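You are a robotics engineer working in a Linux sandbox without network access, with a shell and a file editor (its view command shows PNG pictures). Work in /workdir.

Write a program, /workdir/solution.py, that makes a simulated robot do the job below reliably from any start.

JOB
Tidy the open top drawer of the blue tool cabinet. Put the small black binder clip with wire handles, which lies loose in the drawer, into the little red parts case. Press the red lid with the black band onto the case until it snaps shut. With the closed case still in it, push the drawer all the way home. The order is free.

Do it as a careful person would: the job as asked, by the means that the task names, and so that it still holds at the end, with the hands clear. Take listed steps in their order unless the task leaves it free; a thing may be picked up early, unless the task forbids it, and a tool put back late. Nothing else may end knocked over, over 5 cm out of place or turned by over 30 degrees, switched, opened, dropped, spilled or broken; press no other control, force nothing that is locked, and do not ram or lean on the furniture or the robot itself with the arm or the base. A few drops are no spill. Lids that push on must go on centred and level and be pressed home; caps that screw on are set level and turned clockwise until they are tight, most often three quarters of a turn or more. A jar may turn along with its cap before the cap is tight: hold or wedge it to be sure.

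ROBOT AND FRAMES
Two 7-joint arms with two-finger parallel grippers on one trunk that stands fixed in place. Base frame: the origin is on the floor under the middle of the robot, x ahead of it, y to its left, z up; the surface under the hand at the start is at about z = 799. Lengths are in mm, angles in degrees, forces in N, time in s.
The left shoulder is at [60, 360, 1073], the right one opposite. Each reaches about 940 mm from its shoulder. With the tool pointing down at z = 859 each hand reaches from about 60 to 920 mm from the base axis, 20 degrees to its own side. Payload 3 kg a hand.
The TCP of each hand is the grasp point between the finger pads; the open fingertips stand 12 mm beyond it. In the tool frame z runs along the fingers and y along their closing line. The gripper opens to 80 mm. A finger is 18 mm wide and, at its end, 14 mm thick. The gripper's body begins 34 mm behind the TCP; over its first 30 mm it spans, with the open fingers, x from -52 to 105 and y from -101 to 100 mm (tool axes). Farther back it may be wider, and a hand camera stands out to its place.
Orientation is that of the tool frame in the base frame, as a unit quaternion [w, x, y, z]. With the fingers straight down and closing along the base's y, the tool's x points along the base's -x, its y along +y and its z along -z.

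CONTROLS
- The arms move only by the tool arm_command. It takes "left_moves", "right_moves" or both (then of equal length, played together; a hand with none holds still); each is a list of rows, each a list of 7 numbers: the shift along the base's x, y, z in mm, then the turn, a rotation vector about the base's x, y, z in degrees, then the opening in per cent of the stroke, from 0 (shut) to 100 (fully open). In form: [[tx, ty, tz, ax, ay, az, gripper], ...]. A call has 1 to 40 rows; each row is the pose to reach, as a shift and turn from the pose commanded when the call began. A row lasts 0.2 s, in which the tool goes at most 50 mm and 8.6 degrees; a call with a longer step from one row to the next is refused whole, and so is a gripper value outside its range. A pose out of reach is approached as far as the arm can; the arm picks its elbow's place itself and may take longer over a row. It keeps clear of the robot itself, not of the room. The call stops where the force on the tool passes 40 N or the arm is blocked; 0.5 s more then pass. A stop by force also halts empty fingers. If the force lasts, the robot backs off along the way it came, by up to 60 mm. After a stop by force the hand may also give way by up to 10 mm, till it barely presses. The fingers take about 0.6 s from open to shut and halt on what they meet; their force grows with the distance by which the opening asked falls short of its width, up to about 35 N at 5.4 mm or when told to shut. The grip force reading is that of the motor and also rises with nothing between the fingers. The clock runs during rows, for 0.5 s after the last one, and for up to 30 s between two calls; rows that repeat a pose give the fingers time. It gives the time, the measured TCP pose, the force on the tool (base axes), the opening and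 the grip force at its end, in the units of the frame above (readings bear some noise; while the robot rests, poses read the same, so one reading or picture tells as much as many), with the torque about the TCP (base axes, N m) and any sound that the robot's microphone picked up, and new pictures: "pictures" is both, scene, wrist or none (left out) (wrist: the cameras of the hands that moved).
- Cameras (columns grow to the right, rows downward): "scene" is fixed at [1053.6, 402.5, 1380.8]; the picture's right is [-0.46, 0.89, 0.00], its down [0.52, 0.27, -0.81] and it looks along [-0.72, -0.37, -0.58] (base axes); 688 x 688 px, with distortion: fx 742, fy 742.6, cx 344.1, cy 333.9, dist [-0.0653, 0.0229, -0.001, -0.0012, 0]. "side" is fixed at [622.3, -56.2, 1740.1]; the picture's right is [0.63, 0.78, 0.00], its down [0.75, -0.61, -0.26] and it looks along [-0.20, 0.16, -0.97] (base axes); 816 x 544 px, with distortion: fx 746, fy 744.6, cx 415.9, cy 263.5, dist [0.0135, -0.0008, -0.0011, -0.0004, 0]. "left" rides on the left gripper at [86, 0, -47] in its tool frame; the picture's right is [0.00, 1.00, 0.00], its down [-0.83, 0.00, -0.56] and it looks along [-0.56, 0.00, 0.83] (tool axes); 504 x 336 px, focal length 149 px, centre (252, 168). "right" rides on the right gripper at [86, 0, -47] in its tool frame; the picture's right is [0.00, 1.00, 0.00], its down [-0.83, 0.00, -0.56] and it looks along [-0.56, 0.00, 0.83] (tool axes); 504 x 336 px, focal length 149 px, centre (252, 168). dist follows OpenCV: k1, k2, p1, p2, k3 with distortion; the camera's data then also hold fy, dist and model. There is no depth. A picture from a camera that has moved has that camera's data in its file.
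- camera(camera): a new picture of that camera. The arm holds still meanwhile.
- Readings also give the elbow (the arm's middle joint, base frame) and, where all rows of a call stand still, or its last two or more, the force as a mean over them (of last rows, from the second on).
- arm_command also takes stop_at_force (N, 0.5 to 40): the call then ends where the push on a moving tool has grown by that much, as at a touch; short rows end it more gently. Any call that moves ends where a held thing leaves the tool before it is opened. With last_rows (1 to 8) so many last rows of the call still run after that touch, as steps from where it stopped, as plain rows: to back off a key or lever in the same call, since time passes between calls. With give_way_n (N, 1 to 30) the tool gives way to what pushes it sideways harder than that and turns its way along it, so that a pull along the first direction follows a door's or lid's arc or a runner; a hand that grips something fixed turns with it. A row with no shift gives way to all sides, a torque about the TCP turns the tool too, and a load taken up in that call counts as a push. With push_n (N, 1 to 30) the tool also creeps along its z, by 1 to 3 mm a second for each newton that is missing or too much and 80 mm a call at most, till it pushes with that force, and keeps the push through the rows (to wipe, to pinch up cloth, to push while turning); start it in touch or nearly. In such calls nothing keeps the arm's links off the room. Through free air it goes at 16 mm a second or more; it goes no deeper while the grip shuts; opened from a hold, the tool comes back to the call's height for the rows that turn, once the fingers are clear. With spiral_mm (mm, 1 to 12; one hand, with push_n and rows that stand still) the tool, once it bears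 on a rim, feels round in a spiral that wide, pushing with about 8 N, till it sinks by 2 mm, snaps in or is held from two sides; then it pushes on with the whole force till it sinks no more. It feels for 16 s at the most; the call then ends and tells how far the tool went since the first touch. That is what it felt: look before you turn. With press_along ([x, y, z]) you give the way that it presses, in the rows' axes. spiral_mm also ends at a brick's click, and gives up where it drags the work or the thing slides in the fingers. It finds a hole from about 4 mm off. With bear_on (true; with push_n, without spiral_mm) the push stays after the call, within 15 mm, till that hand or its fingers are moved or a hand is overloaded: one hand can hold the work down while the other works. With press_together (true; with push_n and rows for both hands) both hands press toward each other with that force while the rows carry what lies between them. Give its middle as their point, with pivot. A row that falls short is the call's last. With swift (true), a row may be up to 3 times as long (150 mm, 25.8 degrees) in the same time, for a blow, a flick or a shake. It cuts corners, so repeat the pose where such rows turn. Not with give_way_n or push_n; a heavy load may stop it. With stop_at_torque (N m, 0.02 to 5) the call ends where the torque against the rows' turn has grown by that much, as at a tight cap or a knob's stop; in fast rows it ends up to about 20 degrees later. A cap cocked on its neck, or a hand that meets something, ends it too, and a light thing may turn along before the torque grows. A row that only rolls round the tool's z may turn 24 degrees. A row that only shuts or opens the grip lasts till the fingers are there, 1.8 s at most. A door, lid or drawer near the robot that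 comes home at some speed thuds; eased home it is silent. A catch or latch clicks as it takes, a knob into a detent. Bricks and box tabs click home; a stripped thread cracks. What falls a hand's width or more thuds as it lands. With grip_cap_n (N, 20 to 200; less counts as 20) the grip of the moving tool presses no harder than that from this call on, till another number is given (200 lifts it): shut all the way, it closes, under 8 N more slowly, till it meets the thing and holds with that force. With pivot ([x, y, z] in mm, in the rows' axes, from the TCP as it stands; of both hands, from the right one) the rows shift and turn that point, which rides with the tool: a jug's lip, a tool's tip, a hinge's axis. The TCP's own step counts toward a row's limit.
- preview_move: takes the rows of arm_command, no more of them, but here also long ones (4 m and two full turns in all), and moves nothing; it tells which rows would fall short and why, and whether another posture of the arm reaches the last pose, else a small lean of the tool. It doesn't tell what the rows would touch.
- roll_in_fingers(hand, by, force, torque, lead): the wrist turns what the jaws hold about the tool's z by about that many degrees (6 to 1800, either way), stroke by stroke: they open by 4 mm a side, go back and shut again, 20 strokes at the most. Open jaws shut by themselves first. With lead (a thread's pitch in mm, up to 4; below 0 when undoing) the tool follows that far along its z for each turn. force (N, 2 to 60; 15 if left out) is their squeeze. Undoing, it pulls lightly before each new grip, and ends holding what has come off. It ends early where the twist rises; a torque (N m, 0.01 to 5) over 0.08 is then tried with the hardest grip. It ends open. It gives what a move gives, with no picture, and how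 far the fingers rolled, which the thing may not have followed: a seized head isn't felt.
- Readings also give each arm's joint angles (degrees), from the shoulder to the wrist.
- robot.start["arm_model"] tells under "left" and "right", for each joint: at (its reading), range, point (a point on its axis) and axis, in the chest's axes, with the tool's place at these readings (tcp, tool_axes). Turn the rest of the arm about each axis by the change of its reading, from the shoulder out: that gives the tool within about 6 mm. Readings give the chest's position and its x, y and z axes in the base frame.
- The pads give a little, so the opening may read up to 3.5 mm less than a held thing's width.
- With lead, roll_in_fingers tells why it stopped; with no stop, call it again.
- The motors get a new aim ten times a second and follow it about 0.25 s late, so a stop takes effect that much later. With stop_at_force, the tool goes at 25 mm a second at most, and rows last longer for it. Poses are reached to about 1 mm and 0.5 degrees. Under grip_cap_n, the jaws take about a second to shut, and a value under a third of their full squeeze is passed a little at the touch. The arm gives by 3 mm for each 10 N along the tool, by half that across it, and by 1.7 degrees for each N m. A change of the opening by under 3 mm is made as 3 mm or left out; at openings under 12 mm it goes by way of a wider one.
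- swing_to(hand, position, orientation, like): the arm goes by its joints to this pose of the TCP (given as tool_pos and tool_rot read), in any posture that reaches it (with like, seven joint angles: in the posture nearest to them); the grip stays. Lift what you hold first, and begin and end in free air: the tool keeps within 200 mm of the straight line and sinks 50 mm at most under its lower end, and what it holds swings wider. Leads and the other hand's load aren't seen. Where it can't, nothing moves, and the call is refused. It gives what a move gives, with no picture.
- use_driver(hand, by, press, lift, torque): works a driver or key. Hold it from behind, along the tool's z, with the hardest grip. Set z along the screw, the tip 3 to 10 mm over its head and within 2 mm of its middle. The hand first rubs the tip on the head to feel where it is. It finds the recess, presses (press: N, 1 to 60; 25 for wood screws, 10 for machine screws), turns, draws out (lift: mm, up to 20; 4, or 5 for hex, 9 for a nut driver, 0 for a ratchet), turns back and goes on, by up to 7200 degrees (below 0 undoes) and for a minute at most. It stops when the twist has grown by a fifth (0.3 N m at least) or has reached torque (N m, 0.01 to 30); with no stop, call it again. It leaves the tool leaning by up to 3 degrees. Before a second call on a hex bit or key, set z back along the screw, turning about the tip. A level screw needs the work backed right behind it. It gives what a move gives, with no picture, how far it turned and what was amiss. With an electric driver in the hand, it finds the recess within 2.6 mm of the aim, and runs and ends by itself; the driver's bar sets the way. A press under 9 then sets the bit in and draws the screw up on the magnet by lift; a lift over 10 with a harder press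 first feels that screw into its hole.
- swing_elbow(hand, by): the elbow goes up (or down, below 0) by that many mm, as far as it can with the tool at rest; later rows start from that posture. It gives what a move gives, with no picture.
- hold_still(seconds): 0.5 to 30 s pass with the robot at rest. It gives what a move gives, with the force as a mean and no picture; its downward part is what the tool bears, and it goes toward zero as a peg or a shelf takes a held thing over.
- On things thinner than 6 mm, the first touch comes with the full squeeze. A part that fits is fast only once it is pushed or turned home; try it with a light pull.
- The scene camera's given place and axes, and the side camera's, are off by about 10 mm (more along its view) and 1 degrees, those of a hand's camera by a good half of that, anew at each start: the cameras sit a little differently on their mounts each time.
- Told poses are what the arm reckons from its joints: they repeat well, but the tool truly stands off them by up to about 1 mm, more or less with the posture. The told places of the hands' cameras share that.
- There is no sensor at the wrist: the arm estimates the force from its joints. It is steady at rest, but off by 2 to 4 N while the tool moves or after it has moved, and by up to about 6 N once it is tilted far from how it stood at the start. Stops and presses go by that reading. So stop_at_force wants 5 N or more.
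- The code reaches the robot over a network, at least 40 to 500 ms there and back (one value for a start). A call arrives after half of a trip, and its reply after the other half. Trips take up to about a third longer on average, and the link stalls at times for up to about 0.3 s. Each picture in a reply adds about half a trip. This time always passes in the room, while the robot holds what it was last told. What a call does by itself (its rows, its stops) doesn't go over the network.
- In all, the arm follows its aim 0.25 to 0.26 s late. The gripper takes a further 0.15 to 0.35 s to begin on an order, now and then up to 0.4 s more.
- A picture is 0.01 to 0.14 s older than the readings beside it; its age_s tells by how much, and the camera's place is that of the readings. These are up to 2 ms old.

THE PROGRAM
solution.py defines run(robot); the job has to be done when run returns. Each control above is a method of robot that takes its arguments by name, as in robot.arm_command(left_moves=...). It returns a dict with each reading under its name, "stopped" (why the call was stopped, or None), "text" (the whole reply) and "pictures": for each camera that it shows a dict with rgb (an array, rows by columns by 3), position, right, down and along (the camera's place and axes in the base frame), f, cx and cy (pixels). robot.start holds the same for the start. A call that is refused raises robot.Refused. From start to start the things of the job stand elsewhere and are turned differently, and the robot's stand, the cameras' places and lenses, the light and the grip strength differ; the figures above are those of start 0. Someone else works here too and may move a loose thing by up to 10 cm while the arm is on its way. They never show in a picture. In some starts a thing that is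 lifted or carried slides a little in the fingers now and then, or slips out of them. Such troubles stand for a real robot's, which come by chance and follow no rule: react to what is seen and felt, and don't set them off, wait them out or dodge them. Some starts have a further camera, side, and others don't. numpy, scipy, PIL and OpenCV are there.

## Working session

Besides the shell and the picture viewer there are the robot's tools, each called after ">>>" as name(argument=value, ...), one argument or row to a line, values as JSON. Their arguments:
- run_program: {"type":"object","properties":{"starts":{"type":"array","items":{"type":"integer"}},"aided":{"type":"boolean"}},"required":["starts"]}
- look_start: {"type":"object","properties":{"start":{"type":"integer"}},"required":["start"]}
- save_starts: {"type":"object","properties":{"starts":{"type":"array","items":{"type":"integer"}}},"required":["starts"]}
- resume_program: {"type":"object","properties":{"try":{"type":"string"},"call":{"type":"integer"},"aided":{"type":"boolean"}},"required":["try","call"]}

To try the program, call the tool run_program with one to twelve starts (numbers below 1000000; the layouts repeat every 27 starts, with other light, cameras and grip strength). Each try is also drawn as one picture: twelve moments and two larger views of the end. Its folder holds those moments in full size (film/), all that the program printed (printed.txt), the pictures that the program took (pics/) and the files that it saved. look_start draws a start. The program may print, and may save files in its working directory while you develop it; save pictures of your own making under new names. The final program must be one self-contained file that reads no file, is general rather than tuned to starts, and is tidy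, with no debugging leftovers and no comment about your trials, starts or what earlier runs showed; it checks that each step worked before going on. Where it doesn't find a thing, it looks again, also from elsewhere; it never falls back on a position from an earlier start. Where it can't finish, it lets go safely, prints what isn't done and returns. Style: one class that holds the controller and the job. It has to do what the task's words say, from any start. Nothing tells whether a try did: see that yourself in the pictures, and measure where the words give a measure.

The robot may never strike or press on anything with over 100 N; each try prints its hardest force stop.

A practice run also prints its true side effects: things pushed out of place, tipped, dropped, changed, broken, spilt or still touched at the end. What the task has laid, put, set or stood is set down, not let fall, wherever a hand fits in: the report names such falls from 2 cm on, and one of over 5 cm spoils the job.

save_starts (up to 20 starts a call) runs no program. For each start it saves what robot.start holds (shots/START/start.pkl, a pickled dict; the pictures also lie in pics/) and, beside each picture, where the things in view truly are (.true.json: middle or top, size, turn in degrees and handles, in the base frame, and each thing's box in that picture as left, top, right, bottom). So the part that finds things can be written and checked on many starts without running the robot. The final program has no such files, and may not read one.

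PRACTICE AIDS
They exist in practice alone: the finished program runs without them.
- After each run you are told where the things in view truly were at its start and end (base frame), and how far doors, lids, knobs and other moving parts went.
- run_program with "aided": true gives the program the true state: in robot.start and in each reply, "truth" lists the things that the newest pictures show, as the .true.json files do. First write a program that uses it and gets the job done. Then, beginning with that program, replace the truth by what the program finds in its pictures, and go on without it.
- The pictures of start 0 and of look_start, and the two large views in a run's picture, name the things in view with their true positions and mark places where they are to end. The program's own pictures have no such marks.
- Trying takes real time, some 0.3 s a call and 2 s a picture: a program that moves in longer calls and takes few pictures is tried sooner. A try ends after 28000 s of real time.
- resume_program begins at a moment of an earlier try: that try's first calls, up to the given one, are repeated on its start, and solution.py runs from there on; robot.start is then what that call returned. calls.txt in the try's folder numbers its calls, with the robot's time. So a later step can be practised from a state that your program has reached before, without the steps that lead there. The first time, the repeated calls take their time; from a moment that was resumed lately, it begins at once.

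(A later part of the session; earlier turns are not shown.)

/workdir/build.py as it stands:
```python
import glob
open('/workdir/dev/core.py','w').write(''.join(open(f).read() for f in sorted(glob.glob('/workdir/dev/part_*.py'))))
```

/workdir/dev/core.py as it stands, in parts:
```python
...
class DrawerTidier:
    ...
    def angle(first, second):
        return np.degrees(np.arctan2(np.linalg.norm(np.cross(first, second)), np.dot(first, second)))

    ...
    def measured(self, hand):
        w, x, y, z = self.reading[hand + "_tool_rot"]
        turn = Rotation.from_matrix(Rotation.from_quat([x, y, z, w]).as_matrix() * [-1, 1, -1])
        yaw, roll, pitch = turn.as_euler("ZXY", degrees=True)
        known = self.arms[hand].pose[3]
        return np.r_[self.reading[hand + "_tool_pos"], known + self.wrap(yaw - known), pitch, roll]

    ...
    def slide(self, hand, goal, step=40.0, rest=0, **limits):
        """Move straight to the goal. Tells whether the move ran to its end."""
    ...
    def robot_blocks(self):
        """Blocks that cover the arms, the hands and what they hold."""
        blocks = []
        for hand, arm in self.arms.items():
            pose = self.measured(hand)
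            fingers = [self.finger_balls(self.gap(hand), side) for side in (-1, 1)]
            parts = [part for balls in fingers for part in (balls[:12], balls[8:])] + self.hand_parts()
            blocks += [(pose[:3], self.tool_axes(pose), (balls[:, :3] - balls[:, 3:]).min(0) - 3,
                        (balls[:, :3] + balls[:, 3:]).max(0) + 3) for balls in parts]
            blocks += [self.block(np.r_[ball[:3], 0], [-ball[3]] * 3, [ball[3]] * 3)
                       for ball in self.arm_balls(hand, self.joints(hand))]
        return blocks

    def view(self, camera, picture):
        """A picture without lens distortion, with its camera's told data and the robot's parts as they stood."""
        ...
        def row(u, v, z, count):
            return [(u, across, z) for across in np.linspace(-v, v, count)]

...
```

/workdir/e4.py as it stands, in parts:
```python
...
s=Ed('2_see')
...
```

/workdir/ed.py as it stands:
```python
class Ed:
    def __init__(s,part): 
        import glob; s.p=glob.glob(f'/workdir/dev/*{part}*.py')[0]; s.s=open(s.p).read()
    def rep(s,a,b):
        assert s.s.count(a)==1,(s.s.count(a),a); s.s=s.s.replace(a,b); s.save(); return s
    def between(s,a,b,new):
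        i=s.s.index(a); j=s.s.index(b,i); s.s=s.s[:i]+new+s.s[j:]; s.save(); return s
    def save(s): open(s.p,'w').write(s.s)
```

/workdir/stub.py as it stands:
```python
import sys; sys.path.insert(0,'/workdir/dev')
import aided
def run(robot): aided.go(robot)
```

```bash
cd /workdir && awk 'length>120{print FILENAME":"FNR":"$0}' dev/part_*.py; sed -n 85,89p dev/part_2_see.py; sed -n 397,399p dev/part_3_job.py;  sed -n 434,437p dev/part_3_job.py; sed -n 460,462p dev/part_3_job.py; sed -n 598,601p dev/part_3_job.py
```

```text
dev/part_0_head.py:59:    SHAPES = {"case": [(45.2, 25.4, 0, 41.6, 4.2, 1)], "lid": [(46.1, 26, 0, 11, 5, 1), (14.8, 26, 10.8, 12.8, 0.5, -1)]}
dev/part_1_robot.py:65:            if within.sum() == 6 and within[0] != within[2]:  # a shoulder joint at its stop leaves its share to the others
dev/part_2_pictures.py:32:        return view.position + view.axes.apply(shift), (view.axes * Rotation.from_rotvec(turn, degrees=True)).as_matrix()
dev/part_2_pictures.py:81:        rows, columns = (np.linspace(0, size - 1, min(size, 12 + size // 8)).round().astype(int) for size in cells.shape[:2])
dev/part_2_pictures.py:161:            template += [("upright", weight, points) if upright else ("line", weight * np.exp(-2j * np.arctan2(y, x)), points)]
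dev/part_2_pictures.py:171:                 ("blue", -0.1, row(-32, 280, 930, 15)), ("light", 0.25, row(-28, 282, 930, 15) + row(-45, 282, 930, 15)),
dev/part_2_pictures.py:181:                for cue, u, half, z in (("blue", -11, 315, 930), ("light", -35, 291, 927), ("blue", self.face, 339, 952))]
dev/part_2_pictures.py:345:        return [("red", 0.5, patch((-42, -21, 21, 42), (-22, 0, 22), 12)), ("red", -0.3, patch((-10, 10), (-20, 0, 20), 12)),
dev/part_2_see.py:33:                    for du, dv, turn, nod in product((0, -40), (0, -60, 60, -120, 120), (0, -30, 30, -60, 60), (0, -15))]
dev/part_2_see.py:51:                    cost = abs(self.angle(ray, (0, 0, 1)) - slant) + 2 * alike + np.linalg.norm(ray) / 5 + abs(pitch) / 4
dev/part_2_see.py:52:                    options.append(SimpleNamespace(pose=pose, opening=self.STROKE, cost=cost + self.chance.uniform(0, 6)))
dev/part_2_see.py:87:            score, place = self.scan(views, self.red_template(shape), frame + (0, 0, level, 0), half, 4, range(0, 180, 8), blocks)
dev/part_3_job.py:147:                                   onward=[-shift, plan.pose - plan.hover - shift]) for rank, shift in enumerate(shifts)]
dev/part_3_job.py:232:        """Options for setting a fingertip on the rim of the clip's body, such that it catches the ridge along the shift."""
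dev/part_3_job.py:398:                    fits = any(self.plan_delivery("lid", grip, self.things["lid"]) for grip in grips if grip.hand in hands)
dev/part_3_job.py:435:            options = [SimpleNamespace(pose=self.tip_pose(self.from_frame(case, (x, 0, 26)), self.drawer[3] + yaw, pitch),
dev/part_3_job.py:461:                for radius, bearings in ((0, [0]), (16, range(0, 360, 90)), (28, range(0, 360, 45))) for bearing in bearings]
dev/part_3_job.py:483:        """Draw the drawer further out, with the shut fingertips behind its front. Tells whether there was more to gain."""
dev/part_3_job.py:599:            path = self.between([plan.pose, plan.pose + stroke * 40, plan.pose + plan.lean + stroke * max(travel / 2, 41),
dev/part_3_job.py:623:            if (goal - self.arms[hand].pose) @ stroke > 0 and (home - goal) @ stroke > 7 and not self.slide(hand, goal, step):
        for level in levels:
            blocks = self.furniture_blocks() if level else self.screens(name)
            score, place = self.scan(views, self.red_template(shape), frame + (0, 0, level, 0), half, 4, range(0, 180, 8), blocks)
            if score > 0.55:
                place = self.scan(views, self.red_template(shape), place, (6, 6), 1.5, range(-6, 7, 2), blocks)[1]
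                with self.supposing("case", place):
                    fits = any(self.plan_delivery("lid", grip, self.things["lid"]) for grip in grips if grip.hand in hands)
                if fits:
            way = np.r_[shift * (min(np.linalg.norm(shift), 50) + 18) / np.linalg.norm(shift), 0, 0, 0]
            options = [SimpleNamespace(pose=self.tip_pose(self.from_frame(case, (x, 0, 26)), self.drawer[3] + yaw, pitch),
                                       opening=0, onward=[way], cost=abs(x) + self.lean_cost(pitch))
                       for x, yaw, pitch in product((0, -20, 20), range(0, 360, 15), (0, 15, 30, -15))]
        ends = [home[:3] + self.turned((radius, 0, 0), bearing)
                for radius, bearings in ((0, [0]), (16, range(0, 360, 90)), (28, range(0, 360, 45))) for bearing in bearings]
        shifts = [end - case[:3] for end in ends if self.room_for("case", [np.r_[end, case[3]]])[0] > 4]
        for plan in self.plans(options, rise=50, tries=120):
            path = self.between([plan.pose, plan.pose + stroke * 40, plan.pose + plan.lean + stroke * max(travel / 2, 41),
                                 plan.pose + plan.lean + stroke * (travel + 22)])
            track = self.follow(plan.hand, self.joints(plan.hand),
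```

```bash
cd /workdir && cp dev/core.py /tmp/before.py && python3 - <<'E'
from ed import *
def wrap(part,a,at,indent):
    e=Ed(part); assert e.s.count(a)==1,(a,e.s.count(a)); i=a.index(at); e.rep(a,a[:i].rstrip()+'\n'+' '*indent+a[i:])
wrap('0_head','4.2, 1)], "lid": [(46.1','"lid"',14)
Ed('1_robot').rep('''            if within.sum() == 6 and within[0] != within[2]:  # a shoulder joint at its stop leaves its share to the others
''','''            # A shoulder joint at its stop leaves its share to the others.
            if within.sum() == 6 and within[0] != within[2]:
''')
e=Ed('2_pictures')
e.rep('''        return view.position + view.axes.apply(shift), (view.axes * Rotation.from_rotvec(turn, degrees=True)).as_matrix()
''','''        return (view.position + view.axes.apply(shift),
                (view.axes * Rotation.from_rotvec(turn, degrees=True)).as_matrix())
''')
e.rep('''        for hand, arm in self.arms.items():
            pose = self.measured(hand)
            fingers''','''        for hand in self.arms:
            pose = self.measured(hand)
            fingers''')
wrap('2_pictures','.round().astype(int) for size in cells.shape[:2])','for size',25)
wrap('2_pictures','if upright else ("line", weight * np.exp','else',25)
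wrap('2_pictures','row(-32, 280, 930, 15)), ("light", 0.25','("light"',17)
wrap('2_pictures','("light", -35, 291, 927), ("blue", self.face, 339, 952))]','("blue"',40)
wrap('2_pictures','(-22, 0, 22), 12)), ("red", -0.3','("red"',16)
wrap('2_see','(0, -60, 60, -120, 120), (0, -30, 30, -60, 60), (0, -15))]','(0, -30',53)
e=Ed('2_see')
e.rep('''cost = abs(self.angle(ray, (0, 0, 1)) - slant) + 2 * alike + np.linalg.norm(ray) / 5 + abs(pitch) / 4
''','''cost = (abs(self.angle(ray, (0, 0, 1)) - slant) + 2 * alike + np.linalg.norm(ray) / 5
                            + abs(pitch) / 4)
''')
wrap('2_see','opening=self.STROKE, cost=cost + self.chance.uniform(0, 6)))','cost=cost',51)
wrap('2_see','half, 4, range(0, 180, 8), blocks)','range',37)
wrap('3_job','plan.hover - shift]) for rank, shift in enumerate(shifts)]','for rank',19)
wrap('3_job','self.things["lid"]) for grip in grips if grip.hand in hands)','for grip',31)
wrap('3_job','(x, 0, 26)), self.drawer[3] + yaw, pitch),','self.drawer',58)
wrap('3_job','(28, range(0, 360, 45))) for bearing in bearings]','for bearing',16)
wrap('3_job','plan.pose + stroke * 40, plan.pose + plan.lean + stroke * max','plan.pose + plan.lean',33)
e=Ed('3_job')
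e.rep('''"""Options for setting a fingertip on the rim of the clip's body, such that it catches the ridge along the shift."""''','''"""Options for a fingertip on the rim of the clip's body, such that it catches the ridge along the shift."""''')
e.rep('''"""Draw the drawer further out, with the shut fingertips behind its front. Tells whether there was more to gain."""''','''"""Draw the drawer further out, with the shut fingertips behind its front. Tells whether it could."""''')
e.rep('''            if (goal - self.arms[hand].pose) @ stroke > 0 and (home - goal) @ stroke > 7 and not self.slide(hand, goal, step):
''','''            if ((goal - self.arms[hand].pose) @ stroke > 0 and (home - goal) @ stroke > 7
                    and not self.slide(hand, goal, step)):
''')
E
python3 build.py; awk 'length>120' dev/core.py | wc -l; python3 - <<'E'
import ast,difflib
a,b=(ast.unparse(ast.parse(open(f).read())).split('\n') for f in('/tmp/before.py','/workdir/dev/core.py'))
print('\n'.join(l[:150] for l in difflib.unified_diff(a,b,n=0,lineterm='') if l[0] in '+-'))
E
cp dev/core.py solution.py; rm -rf dev_bak4; cp -r dev dev_bak4; md5sum solution.py
```

```text
0
--- 
+++ 
-        for hand, arm in self.arms.items():
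+        for hand in self.arms:
-        """Options for setting a fingertip on the rim of the clip's body, such that it catches the ridge along the shift."""
+        """Options for a fingertip on the rim of the clip's body, such that it catches the ridge along the shift."""
-        """Draw the drawer further out, with the shut fingertips behind its front. Tells whether there was more to gain."""
+        """Draw the drawer further out, with the shut fingertips behind its front. Tells whether it could."""
7ab4e36bbf54103fa41722561d20d86a  solution.py
```

>>> run_program(
  starts=[20,21,22,23,24,25,26,500007,612345,731001],
  aided=false,
)

```text
start 20: the program ran to its end; ended at 271 s after 145 calls; force stops 0; side effects: none; picture: runs/042_start20/film.png
truly, at the start (base frame, mm): binder clip middle [416.0, 79.0, 807.0], turned 80.0 degrees; red fuse case middle [425.0, 233.0, 819.0], turned -137.0 degrees; top tool cabinet drawer middle [451.0, 0.0, 841.0], slid to 330.0 (shut 0.0, open 375.0); lab oven heat dial middle [649.0, -160.0, 1032.0], turned to -0.0 degrees (shut 0.0, open 270.0); lab oven door middle [666.0, -3.0, 1315.0], turned to 0.0 degrees (shut 0.0, open 110.0); fuse case lid middle [480.0, -150.0, 806.0], turned 90.0 degrees
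truly, at the end (base frame, mm): red fuse case middle [758.0, 232.0, 819.0], turned -153.0 degrees; top tool cabinet drawer middle [781.0, 0.0, 841.0], slid to 0.0 (shut 0.0, open 375.0); lab oven heat dial middle [649.0, -160.0, 1032.0], turned to -0.0 degrees (shut 0.0, open 270.0); fuse case lid middle [758.0, 232.0, 846.0], turned -153.0 degrees; second tool cabinet drawer middle [781.0, 0.0, 694.0], slid to 0.0 (shut 0.0, open 375.0); lab oven door middle [666.0, -3.0, 1315.0], turned to 0.0 degrees (shut 0.0, open 110.0); third tool cabinet drawer middle [781.0, 0.0, 547.0], slid to 0.0 (shut 0.0, open 375.0)
truly, parts that move: top tool cabinet drawer slides from 0 (shut) to 375 (open) mm: 330 at the start, 0 to 330 on the way, 0 at the end; lab oven heat dial turns from 0 (shut) to 270 (open) degrees: -0 at the start, -0 to -0 on the way, -0 at the end; lab oven door turns from 0 (shut) to 110 (open) degrees: 0 at the start, 0 to 0 on the way, 0 at the end; second tool cabinet drawer slides from 0 (shut) to 375 (open) mm: 0 at the start, 0 to 0 on the way, 0 at the end; third tool cabinet drawer slides from 0 (shut) to 375 (open) mm: 0 at the start, 0 to 0 on the way, 0 at the end
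Setback: the left hand was stopped: stopped in row 4 (left hand): the held thing left the tool; the commanded pose is now the measured one
The job is done.

start 21: the program ran to its end; ended at 223 s after 122 calls; force stops 0; side effects: none; picture: runs/042_start21/film.png
truly, at the start (base frame, mm): binder clip middle [457.0, 100.0, 807.0], turned -176.0 degrees; red fuse case middle [501.0, -149.0, 819.0], turned 92.0 degrees; top tool cabinet drawer middle [531.0, 105.0, 841.0], slid to 330.0 (shut 0.0, open 375.0); lab oven heat dial middle [558.0, -148.0, 1032.0], turned to 0.0 degrees (shut 0.0, open 270.0); lab oven door middle [681.0, -49.0, 1315.0], turned to 0.0 degrees (shut 0.0, open 110.0); fuse case lid middle [445.0, -21.0, 806.0], turned 45.0 degrees
truly, at the end (base frame, mm): red fuse case middle [749.0, -393.0, 819.0], turned 91.0 degrees; top tool cabinet drawer middle [764.0, -128.0, 841.0], slid to 0.0 (shut 0.0, open 375.0); lab oven heat dial middle [558.0, -148.0, 1032.0], turned to 0.0 degrees (shut 0.0, open 270.0); second tool cabinet drawer middle [764.0, -128.0, 694.0], slid to 0.0 (shut 0.0, open 375.0); lab oven door middle [681.0, -49.0, 1315.0], turned to 0.0 degrees (shut 0.0, open 110.0); third tool cabinet drawer middle [764.0, -128.0, 547.0], slid to 0.0 (shut 0.0, open 375.0)
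truly, parts that move: top tool cabinet drawer slides from 0 (shut) to 375 (open) mm: 330 at the start, -0 to 371 on the way, 0 at the end; lab oven heat dial turns from 0 (shut) to 270 (open) degrees: 0 at the start, 0 to 0 on the way, 0 at the end; lab oven door turns from 0 (shut) to 110 (open) degrees: 0 at the start, 0 to 0 on the way, 0 at the end; second tool cabinet drawer slides from 0 (shut) to 375 (open) mm: 0 at the start, 0 to 0 on the way, 0 at the end; third tool cabinet drawer slides from 0 (shut) to 375 (open) mm: 0 at the start, 0 to 0 on the way, 0 at the end
The job is done.

start 22: the program ran to its end; ended at 233 s after 133 calls; force stops 0; side effects: none; picture: runs/042_start22/film.png
truly, at the start (base frame, mm): binder clip middle [522.0, 177.0, 807.0], turned 157.0 degrees; red fuse case middle [608.0, 145.0, 819.0], turned -63.0 degrees; top tool cabinet drawer middle [451.0, 0.0, 841.0], slid to 330.0 (shut 0.0, open 375.0); lab oven heat dial middle [649.0, -160.0, 1032.0], turned to 0.0 degrees (shut 0.0, open 270.0); lab oven door middle [666.0, -3.0, 1315.0], turned to 0.0 degrees (shut 0.0, open 110.0); fuse case lid middle [480.0, -150.0, 806.0], turned 90.0 degrees
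truly, at the end (base frame, mm): red fuse case middle [931.0, 145.0, 819.0], turned -54.0 degrees; top tool cabinet drawer middle [781.0, 0.0, 841.0], slid to -0.0 (shut 0.0, open 375.0); lab oven heat dial middle [649.0, -160.0, 1032.0], turned to 0.0 degrees (shut 0.0, open 270.0); second tool cabinet drawer middle [781.0, 0.0, 694.0], slid to 0.0 (shut 0.0, open 375.0); lab oven door middle [666.0, -3.0, 1315.0], turned to 0.0 degrees (shut 0.0, open 110.0); fuse case lid middle [931.0, 145.0, 846.0], turned 125.0 degrees; third tool cabinet drawer middle [781.0, 0.0, 547.0], slid to 0.0 (shut 0.0, open 375.0)
truly, parts that move: top tool cabinet drawer slides from 0 (shut) to 375 (open) mm: 330 at the start, 0 to 370.4 on the way, -0 at the end; lab oven heat dial turns from 0 (shut) to 270 (open) degrees: 0 at the start, 0 to 0 on the way, 0 at the end; lab oven door turns from 0 (shut) to 110 (open) degrees: 0 at the start, 0 to 0 on the way, 0 at the end; second tool cabinet drawer slides from 0 (shut) to 375 (open) mm: 0 at the start, 0 to 0 on the way, 0 at the end; third tool cabinet drawer slides from 0 (shut) to 375 (open) mm: 0 at the start, 0 to 0 on the way, 0 at the end
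The job is done.

start 23: the program ran to its end; ended at 324 s after 171 calls; force stops 0; side effects: none; picture: runs/042_start23/film.png
truly, at the start (base frame, mm): binder clip middle [364.0, 29.0, 807.0], turned -165.0 degrees; red fuse case middle [578.0, 169.0, 819.0], turned 63.0 degrees; top tool cabinet drawer middle [401.0, 50.0, 841.0], slid to 330.0 (shut 0.0, open 375.0); lab oven heat dial middle [599.0, -110.0, 1032.0], turned to 0.0 degrees (shut 0.0, open 270.0); lab oven door middle [616.0, 47.0, 1315.0], turned to 0.0 degrees (shut 0.0, open 110.0); fuse case lid middle [430.0, -100.0, 806.0], turned 90.0 degrees
truly, at the end (base frame, mm): binder clip middle [879.0, 171.0, 811.0], turned 152.0 degrees; red fuse case middle [879.0, 169.0, 819.0], turned 63.0 degrees; top tool cabinet drawer middle [731.0, 50.0, 841.0], slid to 0.0 (shut 0.0, open 375.0); lab oven heat dial middle [599.0, -110.0, 1032.0], turned to 0.0 degrees (shut 0.0, open 270.0); second tool cabinet drawer middle [731.0, 50.0, 694.0], slid to 0.0 (shut 0.0, open 375.0); fuse case lid middle [879.0, 169.0, 846.0], turned 63.0 degrees; lab oven door middle [616.0, 47.0, 1315.0], turned to 0.0 degrees (shut 0.0, open 110.0); third tool cabinet drawer middle [731.0, 50.0, 547.0], slid to 0.0 (shut 0.0, open 375.0)
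truly, parts that move: top tool cabinet drawer slides from 0 (shut) to 375 (open) mm: 330 at the start, 0 to 370.2 on the way, 0 at the end; lab oven heat dial turns from 0 (shut) to 270 (open) degrees: 0 at the start, 0 to 0 on the way, 0 at the end; lab oven door turns from 0 (shut) to 110 (open) degrees: 0 at the start, 0 to 0 on the way, 0 at the end; second tool cabinet drawer slides from 0 (shut) to 375 (open) mm: 0 at the start, 0 to 0 on the way, 0 at the end; third tool cabinet drawer slides from 0 (shut) to 375 (open) mm: 0 at the start, 0 to 0 on the way, 0 at the end
Setback: the left hand was stopped: stopped in row 5 (left hand): the held thing left the tool; the commanded pose is now the measured one
The job is done.

start 24: the program ran to its end; ended at 290 s after 140 calls; force stops 0; side effects: none; picture: runs/042_start24/film.png
truly, at the start (base frame, mm): binder clip middle [664.0, 317.0, 807.0], turned -53.0 degrees; red fuse case middle [571.0, 45.0, 819.0], turned 142.0 degrees; top tool cabinet drawer middle [531.0, 105.0, 841.0], slid to 330.0 (shut 0.0, open 375.0); lab oven heat dial middle [558.0, -148.0, 1032.0], turned to -0.0 degrees (shut 0.0, open 270.0); fuse case lid middle [445.0, -21.0, 806.0], turned 45.0 degrees; lab oven door middle [681.0, -49.0, 1315.0], turned to 0.0 degrees (shut 0.0, open 110.0)
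truly, at the end (base frame, mm): red fuse case middle [806.0, -190.0, 819.0], turned 142.0 degrees; top tool cabinet drawer middle [764.0, -128.0, 841.0], slid to 0.0 (shut 0.0, open 375.0); lab oven heat dial middle [558.0, -148.0, 1032.0], turned to -0.0 degrees (shut 0.0, open 270.0); fuse case lid middle [806.0, -190.0, 846.0], turned 141.0 degrees; second tool cabinet drawer middle [764.0, -128.0, 694.0], slid to 0.0 (shut 0.0, open 375.0); lab oven door middle [681.0, -49.0, 1315.0], turned to 0.0 degrees (shut 0.0, open 110.0); third tool cabinet drawer middle [764.0, -128.0, 547.0], slid to 0.0 (shut 0.0, open 375.0)
truly, parts that move: top tool cabinet drawer slides from 0 (shut) to 375 (open) mm: 330 at the start, -0 to 330 on the way, 0 at the end; lab oven heat dial turns from 0 (shut) to 270 (open) degrees: -0 at the start, -0 to -0 on the way, -0 at the end; lab oven door turns from 0 (shut) to 110 (open) degrees: 0 at the start, 0 to 0 on the way, 0 at the end; second tool cabinet drawer slides from 0 (shut) to 375 (open) mm: 0 at the start, 0 to 0 on the way, 0 at the end; third tool cabinet drawer slides from 0 (shut) to 375 (open) mm: 0 at the start, 0 to 0 on the way, 0 at the end
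Setback: the left hand was stopped: stopped in row 5 (left hand): the held thing left the tool; the commanded pose is now the measured one
The job is done.

start 25: the program ran to its end; ended at 236 s after 125 calls; force stops 0; side effects: none; picture: runs/042_start25/film.png
truly, at the start (base frame, mm): binder clip middle [609.0, 89.0, 807.0], turned -28.0 degrees; red fuse case middle [562.0, -155.0, 819.0], turned 80.0 degrees; top tool cabinet drawer middle [451.0, 0.0, 841.0], slid to 330.0 (shut 0.0, open 375.0); lab oven heat dial middle [649.0, -160.0, 1032.0], turned to -0.0 degrees (shut 0.0, open 270.0); lab oven door middle [666.0, -3.0, 1315.0], turned to 0.0 degrees (shut 0.0, open 110.0); fuse case lid middle [480.0, -150.0, 806.0], turned 90.0 degrees
truly, at the end (base frame, mm): red fuse case middle [901.0, -157.0, 819.0], turned 59.0 degrees; top tool cabinet drawer middle [781.0, 0.0, 841.0], slid to 0.0 (shut 0.0, open 375.0); lab oven heat dial middle [649.0, -160.0, 1032.0], turned to -0.0 degrees (shut 0.0, open 270.0); second tool cabinet drawer middle [781.0, 0.0, 694.0], slid to 0.0 (shut 0.0, open 375.0); fuse case lid middle [901.0, -157.0, 846.0], turned -121.0 degrees; lab oven door middle [666.0, -3.0, 1315.0], turned to 0.0 degrees (shut 0.0, open 110.0); third tool cabinet drawer middle [781.0, 0.0, 547.0], slid to 0.0 (shut 0.0, open 375.0)
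truly, parts that move: top tool cabinet drawer slides from 0 (shut) to 375 (open) mm: 330 at the start, 0 to 330 on the way, 0 at the end; lab oven heat dial turns from 0 (shut) to 270 (open) degrees: -0 at the start, -0 to -0 on the way, -0 at the end; lab oven door turns from 0 (shut) to 110 (open) degrees: 0 at the start, 0 to 0 on the way, 0 at the end; second tool cabinet drawer slides from 0 (shut) to 375 (open) mm: 0 at the start, 0 to 0 on the way, 0 at the end; third tool cabinet drawer slides from 0 (shut) to 375 (open) mm: 0 at the start, 0 to 0 on the way, 0 at the end
The job is done.

start 26: the program ran to its end; ended at 199 s after 110 calls; force stops 10, the hardest at 51 N; side effects: cabinet drawer5 is still touched; picture: runs/042_start26/film.png
truly, at the start (base frame, mm): binder clip middle [435.0, 208.0, 807.0], turned 91.0 degrees; red fuse case middle [413.0, -10.0, 819.0], turned 41.0 degrees; top tool cabinet drawer middle [401.0, -50.0, 841.0], slid to 330.0 (shut 0.0, open 375.0); lab oven heat dial middle [599.0, -210.0, 1032.0], turned to -0.0 degrees (shut 0.0, open 270.0); fuse case lid middle [430.0, -200.0, 806.0], turned 90.0 degrees; lab oven door middle [616.0, -53.0, 1315.0], turned to 0.0 degrees (shut 0.0, open 110.0)
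truly, at the end (base frame, mm): binder clip middle [445.0, 208.0, 807.0], turned 91.0 degrees; red fuse case middle [417.0, -63.0, 819.0], turned 41.0 degrees; top tool cabinet drawer middle [413.0, -50.0, 841.0], slid to 318.2 (shut 0.0, open 375.0); fuse case lid middle [441.0, -200.0, 806.0], turned 90.0 degrees; second tool cabinet drawer middle [731.0, -50.0, 694.0], slid to 0.0 (shut 0.0, open 375.0)
truly, parts that move: top tool cabinet drawer slides from 0 (shut) to 375 (open) mm: 330 at the start, 301.9 to 375 on the way, 318.2 at the end; lab oven heat dial turns from 0 (shut) to 270 (open) degrees: -0 at the start, -0 to -0 on the way, -0 at the end; lab oven door turns from 0 (shut) to 110 (open) degrees: 0 at the start, 0 to 0 on the way, 0 at the end; second tool cabinet drawer slides from 0 (shut) to 375 (open) mm: 0 at the start, 0 to 0 on the way, 0 at the end; third tool cabinet drawer slides from 0 (shut) to 375 (open) mm: 0 at the start, 0 to 0 on the way, 0 at the end
Setback: the right hand fell short of its goal
Setback: the right hand fell short of its goal
Setback: the right hand fell short of its goal
Setback: the right hand fell short of its goal
Setback: the right hand was stopped: stopped in row 10 (right hand): the force on the tool passed its limit at 45 N (the readings are from after the stop); the commanded pose is now the measured one
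Setback: the right hand was stopped: stopped in row 1 (right hand): the force on the tool passed its limit at 42 N (the readings are from after the stop); the commanded pose is now the measured one
Setback: the right hand was stopped: stopped in row 1 (right hand): the force on the tool passed its limit at 43 N (the readings are from after the stop); the commanded pose is now the measured one
Setback: the left hand fell short of its goal
Setback: the left hand was stopped: stopped in row 7 (left hand): the force on the tool passed its limit at 40 N (the readings are from after the stop); the commanded pose is now the measured one
Setback: the left hand fell short of its goal
Setback: the left hand was stopped: stopped in row 18 (left hand): the force on the tool passed its limit at 45 N (the readings are from after the stop); the commanded pose is now the measured one
Setback: the left hand was stopped: stopped in row 5 (left hand): the force on the tool passed its limit at 40 N (the readings are from after the stop); the commanded pose is now the measured one
Setback: the left hand fell short of its goal
Setback: the left hand fell short of its goal
Setback: the left hand was stopped: stopped in row 2 (left hand): the force on the tool passed its limit at 51 N (the readings are from after the stop); the commanded pose is now the measured one
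Setback: the left hand was stopped: stopped in row 5 (left hand): the force on the tool passed its limit at 41 N (the readings are from after the stop); the commanded pose is now the measured one
Setback: the left hand was stopped: stopped in row 1 (left hand): the force on the tool passed its limit at 40 N (the readings are from after the stop); the commanded pose is now the measured one
Setback: the left hand fell short of its goal
Not done: putting the clip into the case, snapping the lid shut, leaving the shut case in its place, pushing the drawer home

start 500007: the program ran to its end; ended at 239 s after 124 calls; force stops 0; side effects: none; picture: runs/042_start500007/film.png
truly, at the start (base frame, mm): binder clip middle [457.0, 100.0, 807.0], turned -176.0 degrees; red fuse case middle [501.0, -149.0, 819.0], turned 92.0 degrees; top tool cabinet drawer middle [531.0, 105.0, 841.0], slid to 330.0 (shut 0.0, open 375.0); lab oven heat dial middle [558.0, -148.0, 1032.0], turned to -0.0 degrees (shut 0.0, open 270.0); lab oven door middle [681.0, -49.0, 1315.0], turned to 0.0 degrees (shut 0.0, open 110.0); fuse case lid middle [445.0, -21.0, 806.0], turned 45.0 degrees
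truly, at the end (base frame, mm): red fuse case middle [744.0, -392.0, 819.0], turned 92.0 degrees; top tool cabinet drawer middle [764.0, -128.0, 841.0], slid to 0.0 (shut 0.0, open 375.0); lab oven heat dial middle [558.0, -148.0, 1032.0], turned to -0.0 degrees (shut 0.0, open 270.0); second tool cabinet drawer middle [764.0, -128.0, 694.0], slid to 0.0 (shut 0.0, open 375.0); lab oven door middle [681.0, -49.0, 1315.0], turned to 0.0 degrees (shut 0.0, open 110.0); third tool cabinet drawer middle [764.0, -128.0, 547.0], slid to 0.0 (shut 0.0, open 375.0)
truly, parts that move: top tool cabinet drawer slides from 0 (shut) to 375 (open) mm: 330 at the start, -0 to 371.4 on the way, 0 at the end; lab oven heat dial turns from 0 (shut) to 270 (open) degrees: -0 at the start, -0 to -0 on the way, -0 at the end; lab oven door turns from 0 (shut) to 110 (open) degrees: 0 at the start, 0 to 0 on the way, 0 at the end; second tool cabinet drawer slides from 0 (shut) to 375 (open) mm: 0 at the start, 0 to 0 on the way, 0 at the end; third tool cabinet drawer slides from 0 (shut) to 375 (open) mm: 0 at the start, 0 to 0 on the way, 0 at the end
The job is done.

start 612345: the program ran to its end; ended at 244 s after 126 calls; force stops 0; side effects: none; picture: runs/042_start612345/film.png
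truly, at the start (base frame, mm): binder clip middle [558.0, 136.0, 807.0], turned -43.0 degrees; red fuse case middle [654.0, 45.0, 819.0], turned -15.0 degrees; top tool cabinet drawer middle [566.0, 70.0, 841.0], slid to 330.0 (shut 0.0, open 375.0); lab oven heat dial middle [593.0, -183.0, 1032.0], turned to -0.0 degrees (shut 0.0, open 270.0); lab oven door middle [716.0, -85.0, 1315.0], turned to 0.0 degrees (shut 0.0, open 110.0); fuse case lid middle [481.0, -57.0, 806.0], turned 45.0 degrees
truly, at the end (base frame, mm): red fuse case middle [894.0, -196.0, 819.0], turned -15.0 degrees; top tool cabinet drawer middle [800.0, -163.0, 841.0], slid to 0.0 (shut 0.0, open 375.0); lab oven heat dial middle [593.0, -183.0, 1032.0], turned to -0.0 degrees (shut 0.0, open 270.0); second tool cabinet drawer middle [800.0, -163.0, 694.0], slid to 0.0 (shut 0.0, open 375.0); fuse case lid middle [894.0, -196.0, 846.0], turned 165.0 degrees; lab oven door middle [716.0, -85.0, 1315.0], turned to 0.0 degrees (shut 0.0, open 110.0); third tool cabinet drawer middle [800.0, -163.0, 547.0], slid to 0.0 (shut 0.0, open 375.0)
truly, parts that move: top tool cabinet drawer slides from 0 (shut) to 375 (open) mm: 330 at the start, 0 to 330 on the way, 0 at the end; lab oven heat dial turns from 0 (shut) to 270 (open) degrees: -0 at the start, -0 to -0 on the way, -0 at the end; lab oven door turns from 0 (shut) to 110 (open) degrees: 0 at the start, 0 to 0 on the way, 0 at the end; second tool cabinet drawer slides from 0 (shut) to 375 (open) mm: 0 at the start, 0 to 0 on the way, 0 at the end; third tool cabinet drawer slides from 0 (shut) to 375 (open) mm: 0 at the start, 0 to 0 on the way, 0 at the end
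The job is done.

start 731001: the program ran to its end; ended at 265 s after 117 calls; force stops 0; side effects: none; picture: runs/042_start731001/film.png
truly, at the start (base frame, mm): binder clip middle [451.0, 55.0, 807.0], turned -51.0 degrees; red fuse case middle [529.0, 86.0, 819.0], turned 90.0 degrees; top tool cabinet drawer middle [501.0, 50.0, 841.0], slid to 330.0 (shut 0.0, open 375.0); lab oven heat dial middle [699.0, -110.0, 1032.0], turned to 0.0 degrees (shut 0.0, open 270.0); lab oven door middle [716.0, 47.0, 1315.0], turned to 0.0 degrees (shut 0.0, open 110.0); fuse case lid middle [530.0, -100.0, 806.0], turned 90.0 degrees
truly, at the end (base frame, mm): red fuse case middle [857.0, 85.0, 819.0], turned 90.0 degrees; top tool cabinet drawer middle [831.0, 50.0, 841.0], slid to 0.0 (shut 0.0, open 375.0); lab oven heat dial middle [699.0, -110.0, 1032.0], turned to 0.0 degrees (shut 0.0, open 270.0); fuse case lid middle [857.0, 85.0, 846.0], turned 90.0 degrees; second tool cabinet drawer middle [831.0, 50.0, 694.0], slid to 0.0 (shut 0.0, open 375.0); lab oven door middle [716.0, 47.0, 1315.0], turned to 0.0 degrees (shut 0.0, open 110.0); third tool cabinet drawer middle [831.0, 50.0, 547.0], slid to 0.0 (shut 0.0, open 375.0)
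truly, parts that move: top tool cabinet drawer slides from 0 (shut) to 375 (open) mm: 330 at the start, 0 to 330 on the way, 0 at the end; lab oven heat dial turns from 0 (shut) to 270 (open) degrees: 0 at the start, 0 to 0 on the way, 0 at the end; lab oven door turns from 0 (shut) to 110 (open) degrees: 0 at the start, 0 to 0 on the way, 0 at the end; second tool cabinet drawer slides from 0 (shut) to 375 (open) mm: 0 at the start, 0 to 0 on the way, 0 at the end; third tool cabinet drawer slides from 0 (shut) to 375 (open) mm: 0 at the start, 0 to 0 on the way, 0 at the end
The job is done.
```

View /workdir/runs/042_start26/film.png

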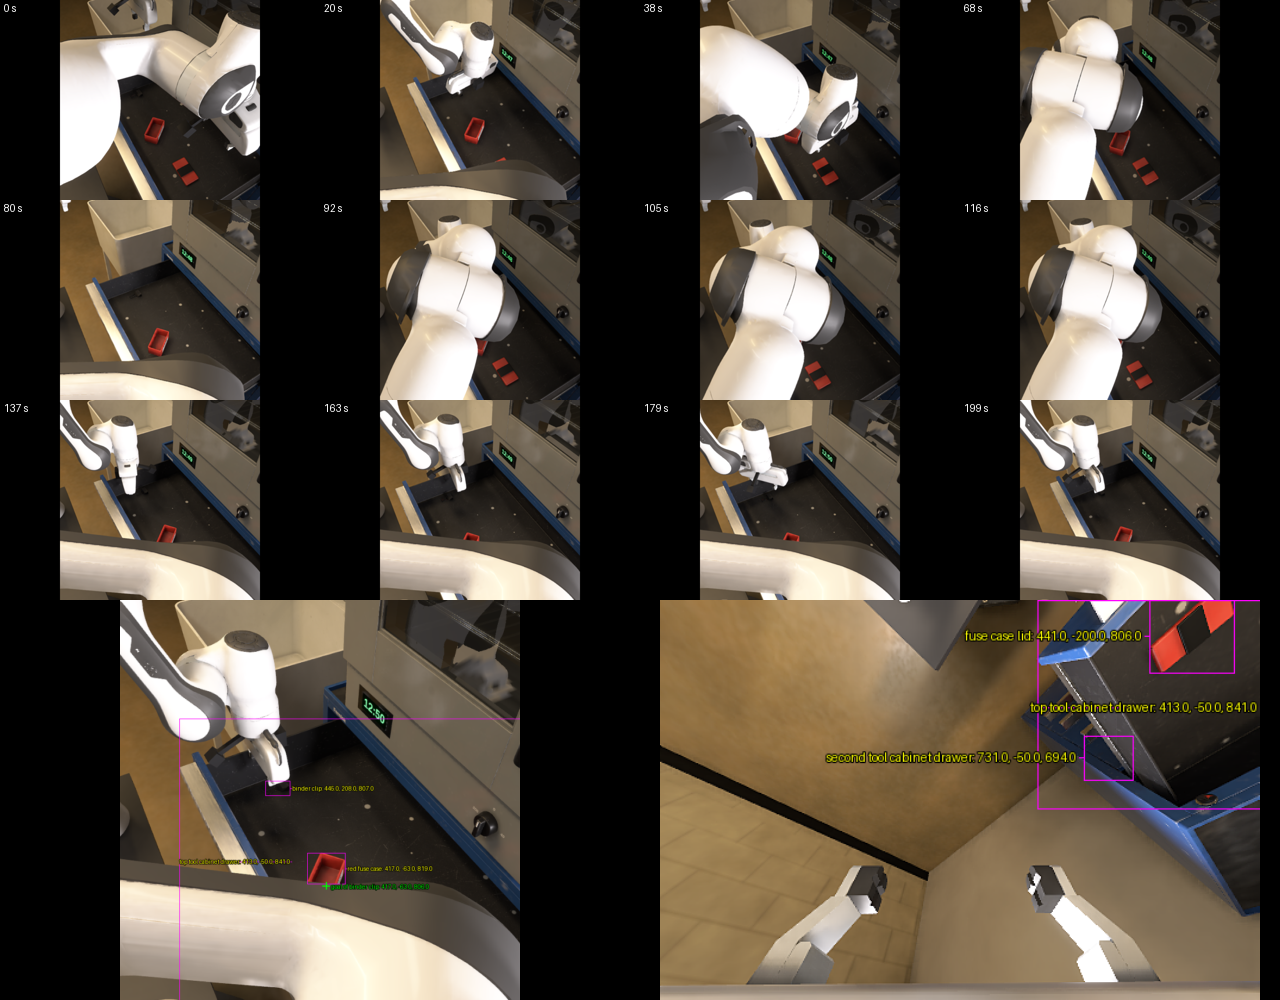

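```bash
cd /workdir; ls runs/042_start26 runs/042_start26/pics | head -80; cat runs/042_start26/calls.txt | cut -c1-150 | sed -n 1,112p | paste - - - | column -t -s$'\t'
```

```text
runs/042_start26:
calls.txt
film
film.png
pics
printed.txt
solution.py

runs/042_start26/pics:
000_left.json
000_left.png
000_right.json
000_right.png
000_scene.json
000_scene.png
000_side.json
000_side.png
004_left.json
004_left.png
006_left.json
006_left.png
009_left.json
009_left.png
012_left.json
012_left.png
014_left.json
014_left.png
019_right.json
019_right.png
025_right.json
025_right.png
028_right.json
028_right.png
031_right.json
031_right.png
033_right.json
033_right.png
036_right.json
036_right.png
038_right.json
038_right.png
041_scene.json
041_scene.png
042_right.json
042_right.png
043_side.json
043_side.png
045_right.json
045_right.png
049_scene.json
049_scene.png
050_right.json
050_right.png
051_side.json
051_side.png
055_scene.json
055_scene.png
056_right.json
056_right.png
057_side.json
057_side.png
060_scene.json
060_scene.png
061_right.json
061_right.png
062_side.json
062_side.png
065_scene.json
065_scene.png
066_right.json
066_right.png
067_side.json
067_side.png
069_scene.json
069_scene.png
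070_right.json
070_right.png
071_side.json
071_side.png
073_scene.jsonbash: column: command not found
```

```bash
cd /workdir && cp solution.py final_042.py && cp stub.py solution.py
```

```text
(no output)
```

>>> run_program(
  starts=[26],
  aided=true,
)

```text
start 26: the program ran to its end; ended at 383 s after 183 calls; force stops 17, the hardest at 59 N; side effects: none; picture: runs/043_start26/film.png
truly, at the start (base frame, mm): binder clip middle [435.0, 208.0, 807.0], turned 91.0 degrees; red fuse case middle [413.0, -10.0, 819.0], turned 41.0 degrees; top tool cabinet drawer middle [401.0, -50.0, 841.0], slid to 330.0 (shut 0.0, open 375.0); lab oven heat dial middle [599.0, -210.0, 1032.0], turned to -0.0 degrees (shut 0.0, open 270.0); fuse case lid middle [430.0, -200.0, 806.0], turned 90.0 degrees; lab oven door middle [616.0, -53.0, 1315.0], turned to 0.0 degrees (shut 0.0, open 110.0)
truly, at the end (base frame, mm): binder clip middle [498.0, 208.0, 807.0], turned 91.0 degrees; red fuse case middle [476.0, -10.0, 819.0], turned 41.0 degrees; top tool cabinet drawer middle [464.0, -50.0, 841.0], slid to 266.4 (shut 0.0, open 375.0)
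truly, parts that move: top tool cabinet drawer slides from 0 (shut) to 375 (open) mm: 330 at the start, 214.7 to 374.6 on the way, 266.4 at the end; lab oven heat dial turns from 0 (shut) to 270 (open) degrees: -0 at the start, -0 to -0 on the way, -0 at the end; lab oven door turns from 0 (shut) to 110 (open) degrees: 0 at the start, 0 to 0 on the way, 0 at the end; second tool cabinet drawer slides from 0 (shut) to 375 (open) mm: 0 at the start, 0 to 0 on the way, 0 at the end; third tool cabinet drawer slides from 0 (shut) to 375 (open) mm: 0 at the start, 0 to 0 on the way, 0 at the end
Not done: putting the clip into the case, snapping the lid shut, leaving the shut case in its place, pushing the drawer home | setbacks 25 leant 0 cpu 70 s
```

```bash
cd /workdir && cp final_042.py solution.py; cat runs/043_start26/log.txt | sed 's/  */ /g' | cut -c1-190 | head -60
```

```text
[0 t=0] drawer [302.7 7.5 0. -0.3] 313
[27 t=59] found lid [ 131.4 -207.8 90.1] 0.86 err [-1 -2 0] z799 tilt 0
[29 t=63] found case [114.8 -18.1 41.3] 1.02 err [ 0 -2 0] z799 tilt 0
Setback: the right hand fell short of its goal
Setback: the right hand fell short of its goal
[37 t=84] DRAWER SLID -9.8
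 [41] !! stopped in row 7 (right hand): the force on the tool passed its limit at 40 N (the readings are from after the stop); the commande
Setback: the right hand was stopped: stopped in row 7 (right hand): the force on the tool passed its limit at 40 N (the readings are from after the stop); the commanded pose is now the measu
[44 t=96] DRAWER SLID 6.3
Setback: the left hand fell short of its goal
[53 t=124] DRAWER SLID 23.9
 [56] !! stopped in row 3 (left hand): the force on the tool passed its limit at 48 N (the readings are from after the stop); the commanded
Setback: the left hand was stopped: stopped in row 3 (left hand): the force on the tool passed its limit at 48 N (the readings are from after the stop); the commanded pose is now the measure
[57 t=130] DRAWER SLID 15.0
 [60] !! stopped in row 1 (left hand): the force on the tool passed its limit at 45 N (the readings are from after the stop); the commanded
Setback: the left hand was stopped: stopped in row 1 (left hand): the force on the tool passed its limit at 45 N (the readings are from after the stop); the commanded pose is now the measure
 [64] !! stopped in row 1 (left hand): the force on the tool passed its limit at 49 N (the readings are from after the stop); the commanded
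Setback: the left hand was stopped: stopped in row 1 (left hand): the force on the tool passed its limit at 49 N (the readings are from after the stop); the commanded pose is now the measure
[65 t=140] DRAWER SLID 6.8
 [68] !! stopped in row 1 (left hand): the force on the tool passed its limit at 49 N (the readings are from after the stop); the commanded
Setback: the left hand was stopped: stopped in row 1 (left hand): the force on the tool passed its limit at 49 N (the readings are from after the stop); the commanded pose is now the measure
 [72] !! stopped in row 1 (left hand): the force on the tool passed its limit at 48 N (the readings are from after the stop); the commanded
Setback: the left hand was stopped: stopped in row 1 (left hand): the force on the tool passed its limit at 48 N (the readings are from after the stop); the commanded pose is now the measure
[75 t=151] DRAWER SLID 5.9
 [76] !! stopped in row 2 (left hand): the force on the tool passed its limit at 47 N (the readings are from after the stop); the commanded
Setback: the left hand was stopped: stopped in row 2 (left hand): the force on the tool passed its limit at 47 N (the readings are from after the stop); the commanded pose is now the measure
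 [80] !! stopped in row 10 (left hand): the force on the tool passed its limit at 46 N (the readings are from after the stop); the commande
Setback: the left hand was stopped: stopped in row 10 (left hand): the force on the tool passed its limit at 46 N (the readings are from after the stop); the commanded pose is now the measur
[82 t=163] DRAWER SLID -23.4
Setback: the left hand fell short of its goal
[91 t=187] DRAWER SLID -8.0
 [94] !! stopped in row 4 (left hand): the force on the tool passed its limit at 43 N (the readings are from after the stop); the commanded
Setback: the left hand was stopped: stopped in row 4 (left hand): the force on the tool passed its limit at 43 N (the readings are from after the stop); the commanded pose is now the measure
[95 t=193] DRAWER SLID 15.6
 [98] !! stopped in row 5 (left hand): the force on the tool passed its limit at 53 N (the readings are from after the stop); the commanded
Setback: the left hand was stopped: stopped in row 5 (left hand): the force on the tool passed its limit at 53 N (the readings are from after the stop); the commanded pose is now the measure
[100 t=198] DRAWER SLID 48.7
 [102] !! stopped in row 7 (left hand): the force on the tool passed its limit at 40 N (the readings are from after the stop); the commanded
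Setback: the left hand was stopped: stopped in row 7 (left hand): the force on the tool passed its limit at 40 N (the readings are from after the stop); the commanded pose is now the measure
[107 t=210] DRAWER SLID 33.0
[115 t=232] found clip [137.5 203. 92. ] lying 0.46 z799 err [0 1 1] z799 tilt 0
[125 t=256] OPEN WIDER True 350 370.0
[125 t=256] drag clip [137.5 203. 92. ] left [119.6 206.5 818.9 -45. 15. 0. ] open 0.0 by [ 17.4 -98.5 0. ]
[127 t=264] conf clip ['0.46', '0.27', '0.28'] err [3 1 1] z799 tilt 0
 [128] !! stopped in row 2 (left hand): the force on the tool passed its limit at 40 N (the readings are from after the stop); the commanded
Setback: the left hand was stopped: stopped in row 2 (left hand): the force on the tool passed its limit at 40 N (the readings are from after the stop); the commanded pose is now the measure
[128 t=266] drag clip [137.5 203. 92. ] left [ 127.5 206.5 818.9 -135. 15. 0. ] open 0.0 by [ 17.4 -98.5 0. ]
[130 t=272] conf clip ['0.28', '0.51', '0.52'] err [3 1 1] z799 tilt 0
 [131] !! stopped in row 3 (left hand): the force on the tool passed its limit at 40 N (the readings are from after the stop); the commanded
Setback: the left hand was stopped: stopped in row 3 (left hand): the force on the tool passed its limit at 40 N (the readings are from after the stop); the commanded pose is now the measure
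[131 t=275] drag clip [137.5 203. 92. ] left [ 123.5 202.5 817. -135. 0. 0. ] open 0.0 by [ 17.4 -98.5 0. ]
[133 t=279] DOUBT clip ['0.52', '0.06', '0.20'] err [2 1 1] z799 tilt 0
Setback: the clip is no longer where it was
 [137] !! stopped in row 9 (left hand): the force on the tool passed its limit at 47 N (the readings are from after the stop); the commanded
Setback: the left hand was stopped: stopped in row 9 (left hand): the force on the tool passed its limit at 47 N (the readings are from after the stop); the commanded pose is now the measure
[138 t=286] DRAWER SLID -7.1
 [141] !! stopped in row 4 (left hand): the force on the tool passed its limit at 59 N (the readings are from after the stop); the commanded
Setback: the left hand was stopped: stopped in row 4 (left hand): the force on the tool passed its limit at 59 N (the readings are from after the stop); the commanded pose is now the measure
[142 t=291] DRAWER SLID 8.2
 [153] !! stopped in row 3 (left hand): the force on the tool passed its limit at 40 N (the readings are from after the stop); the commanded
```

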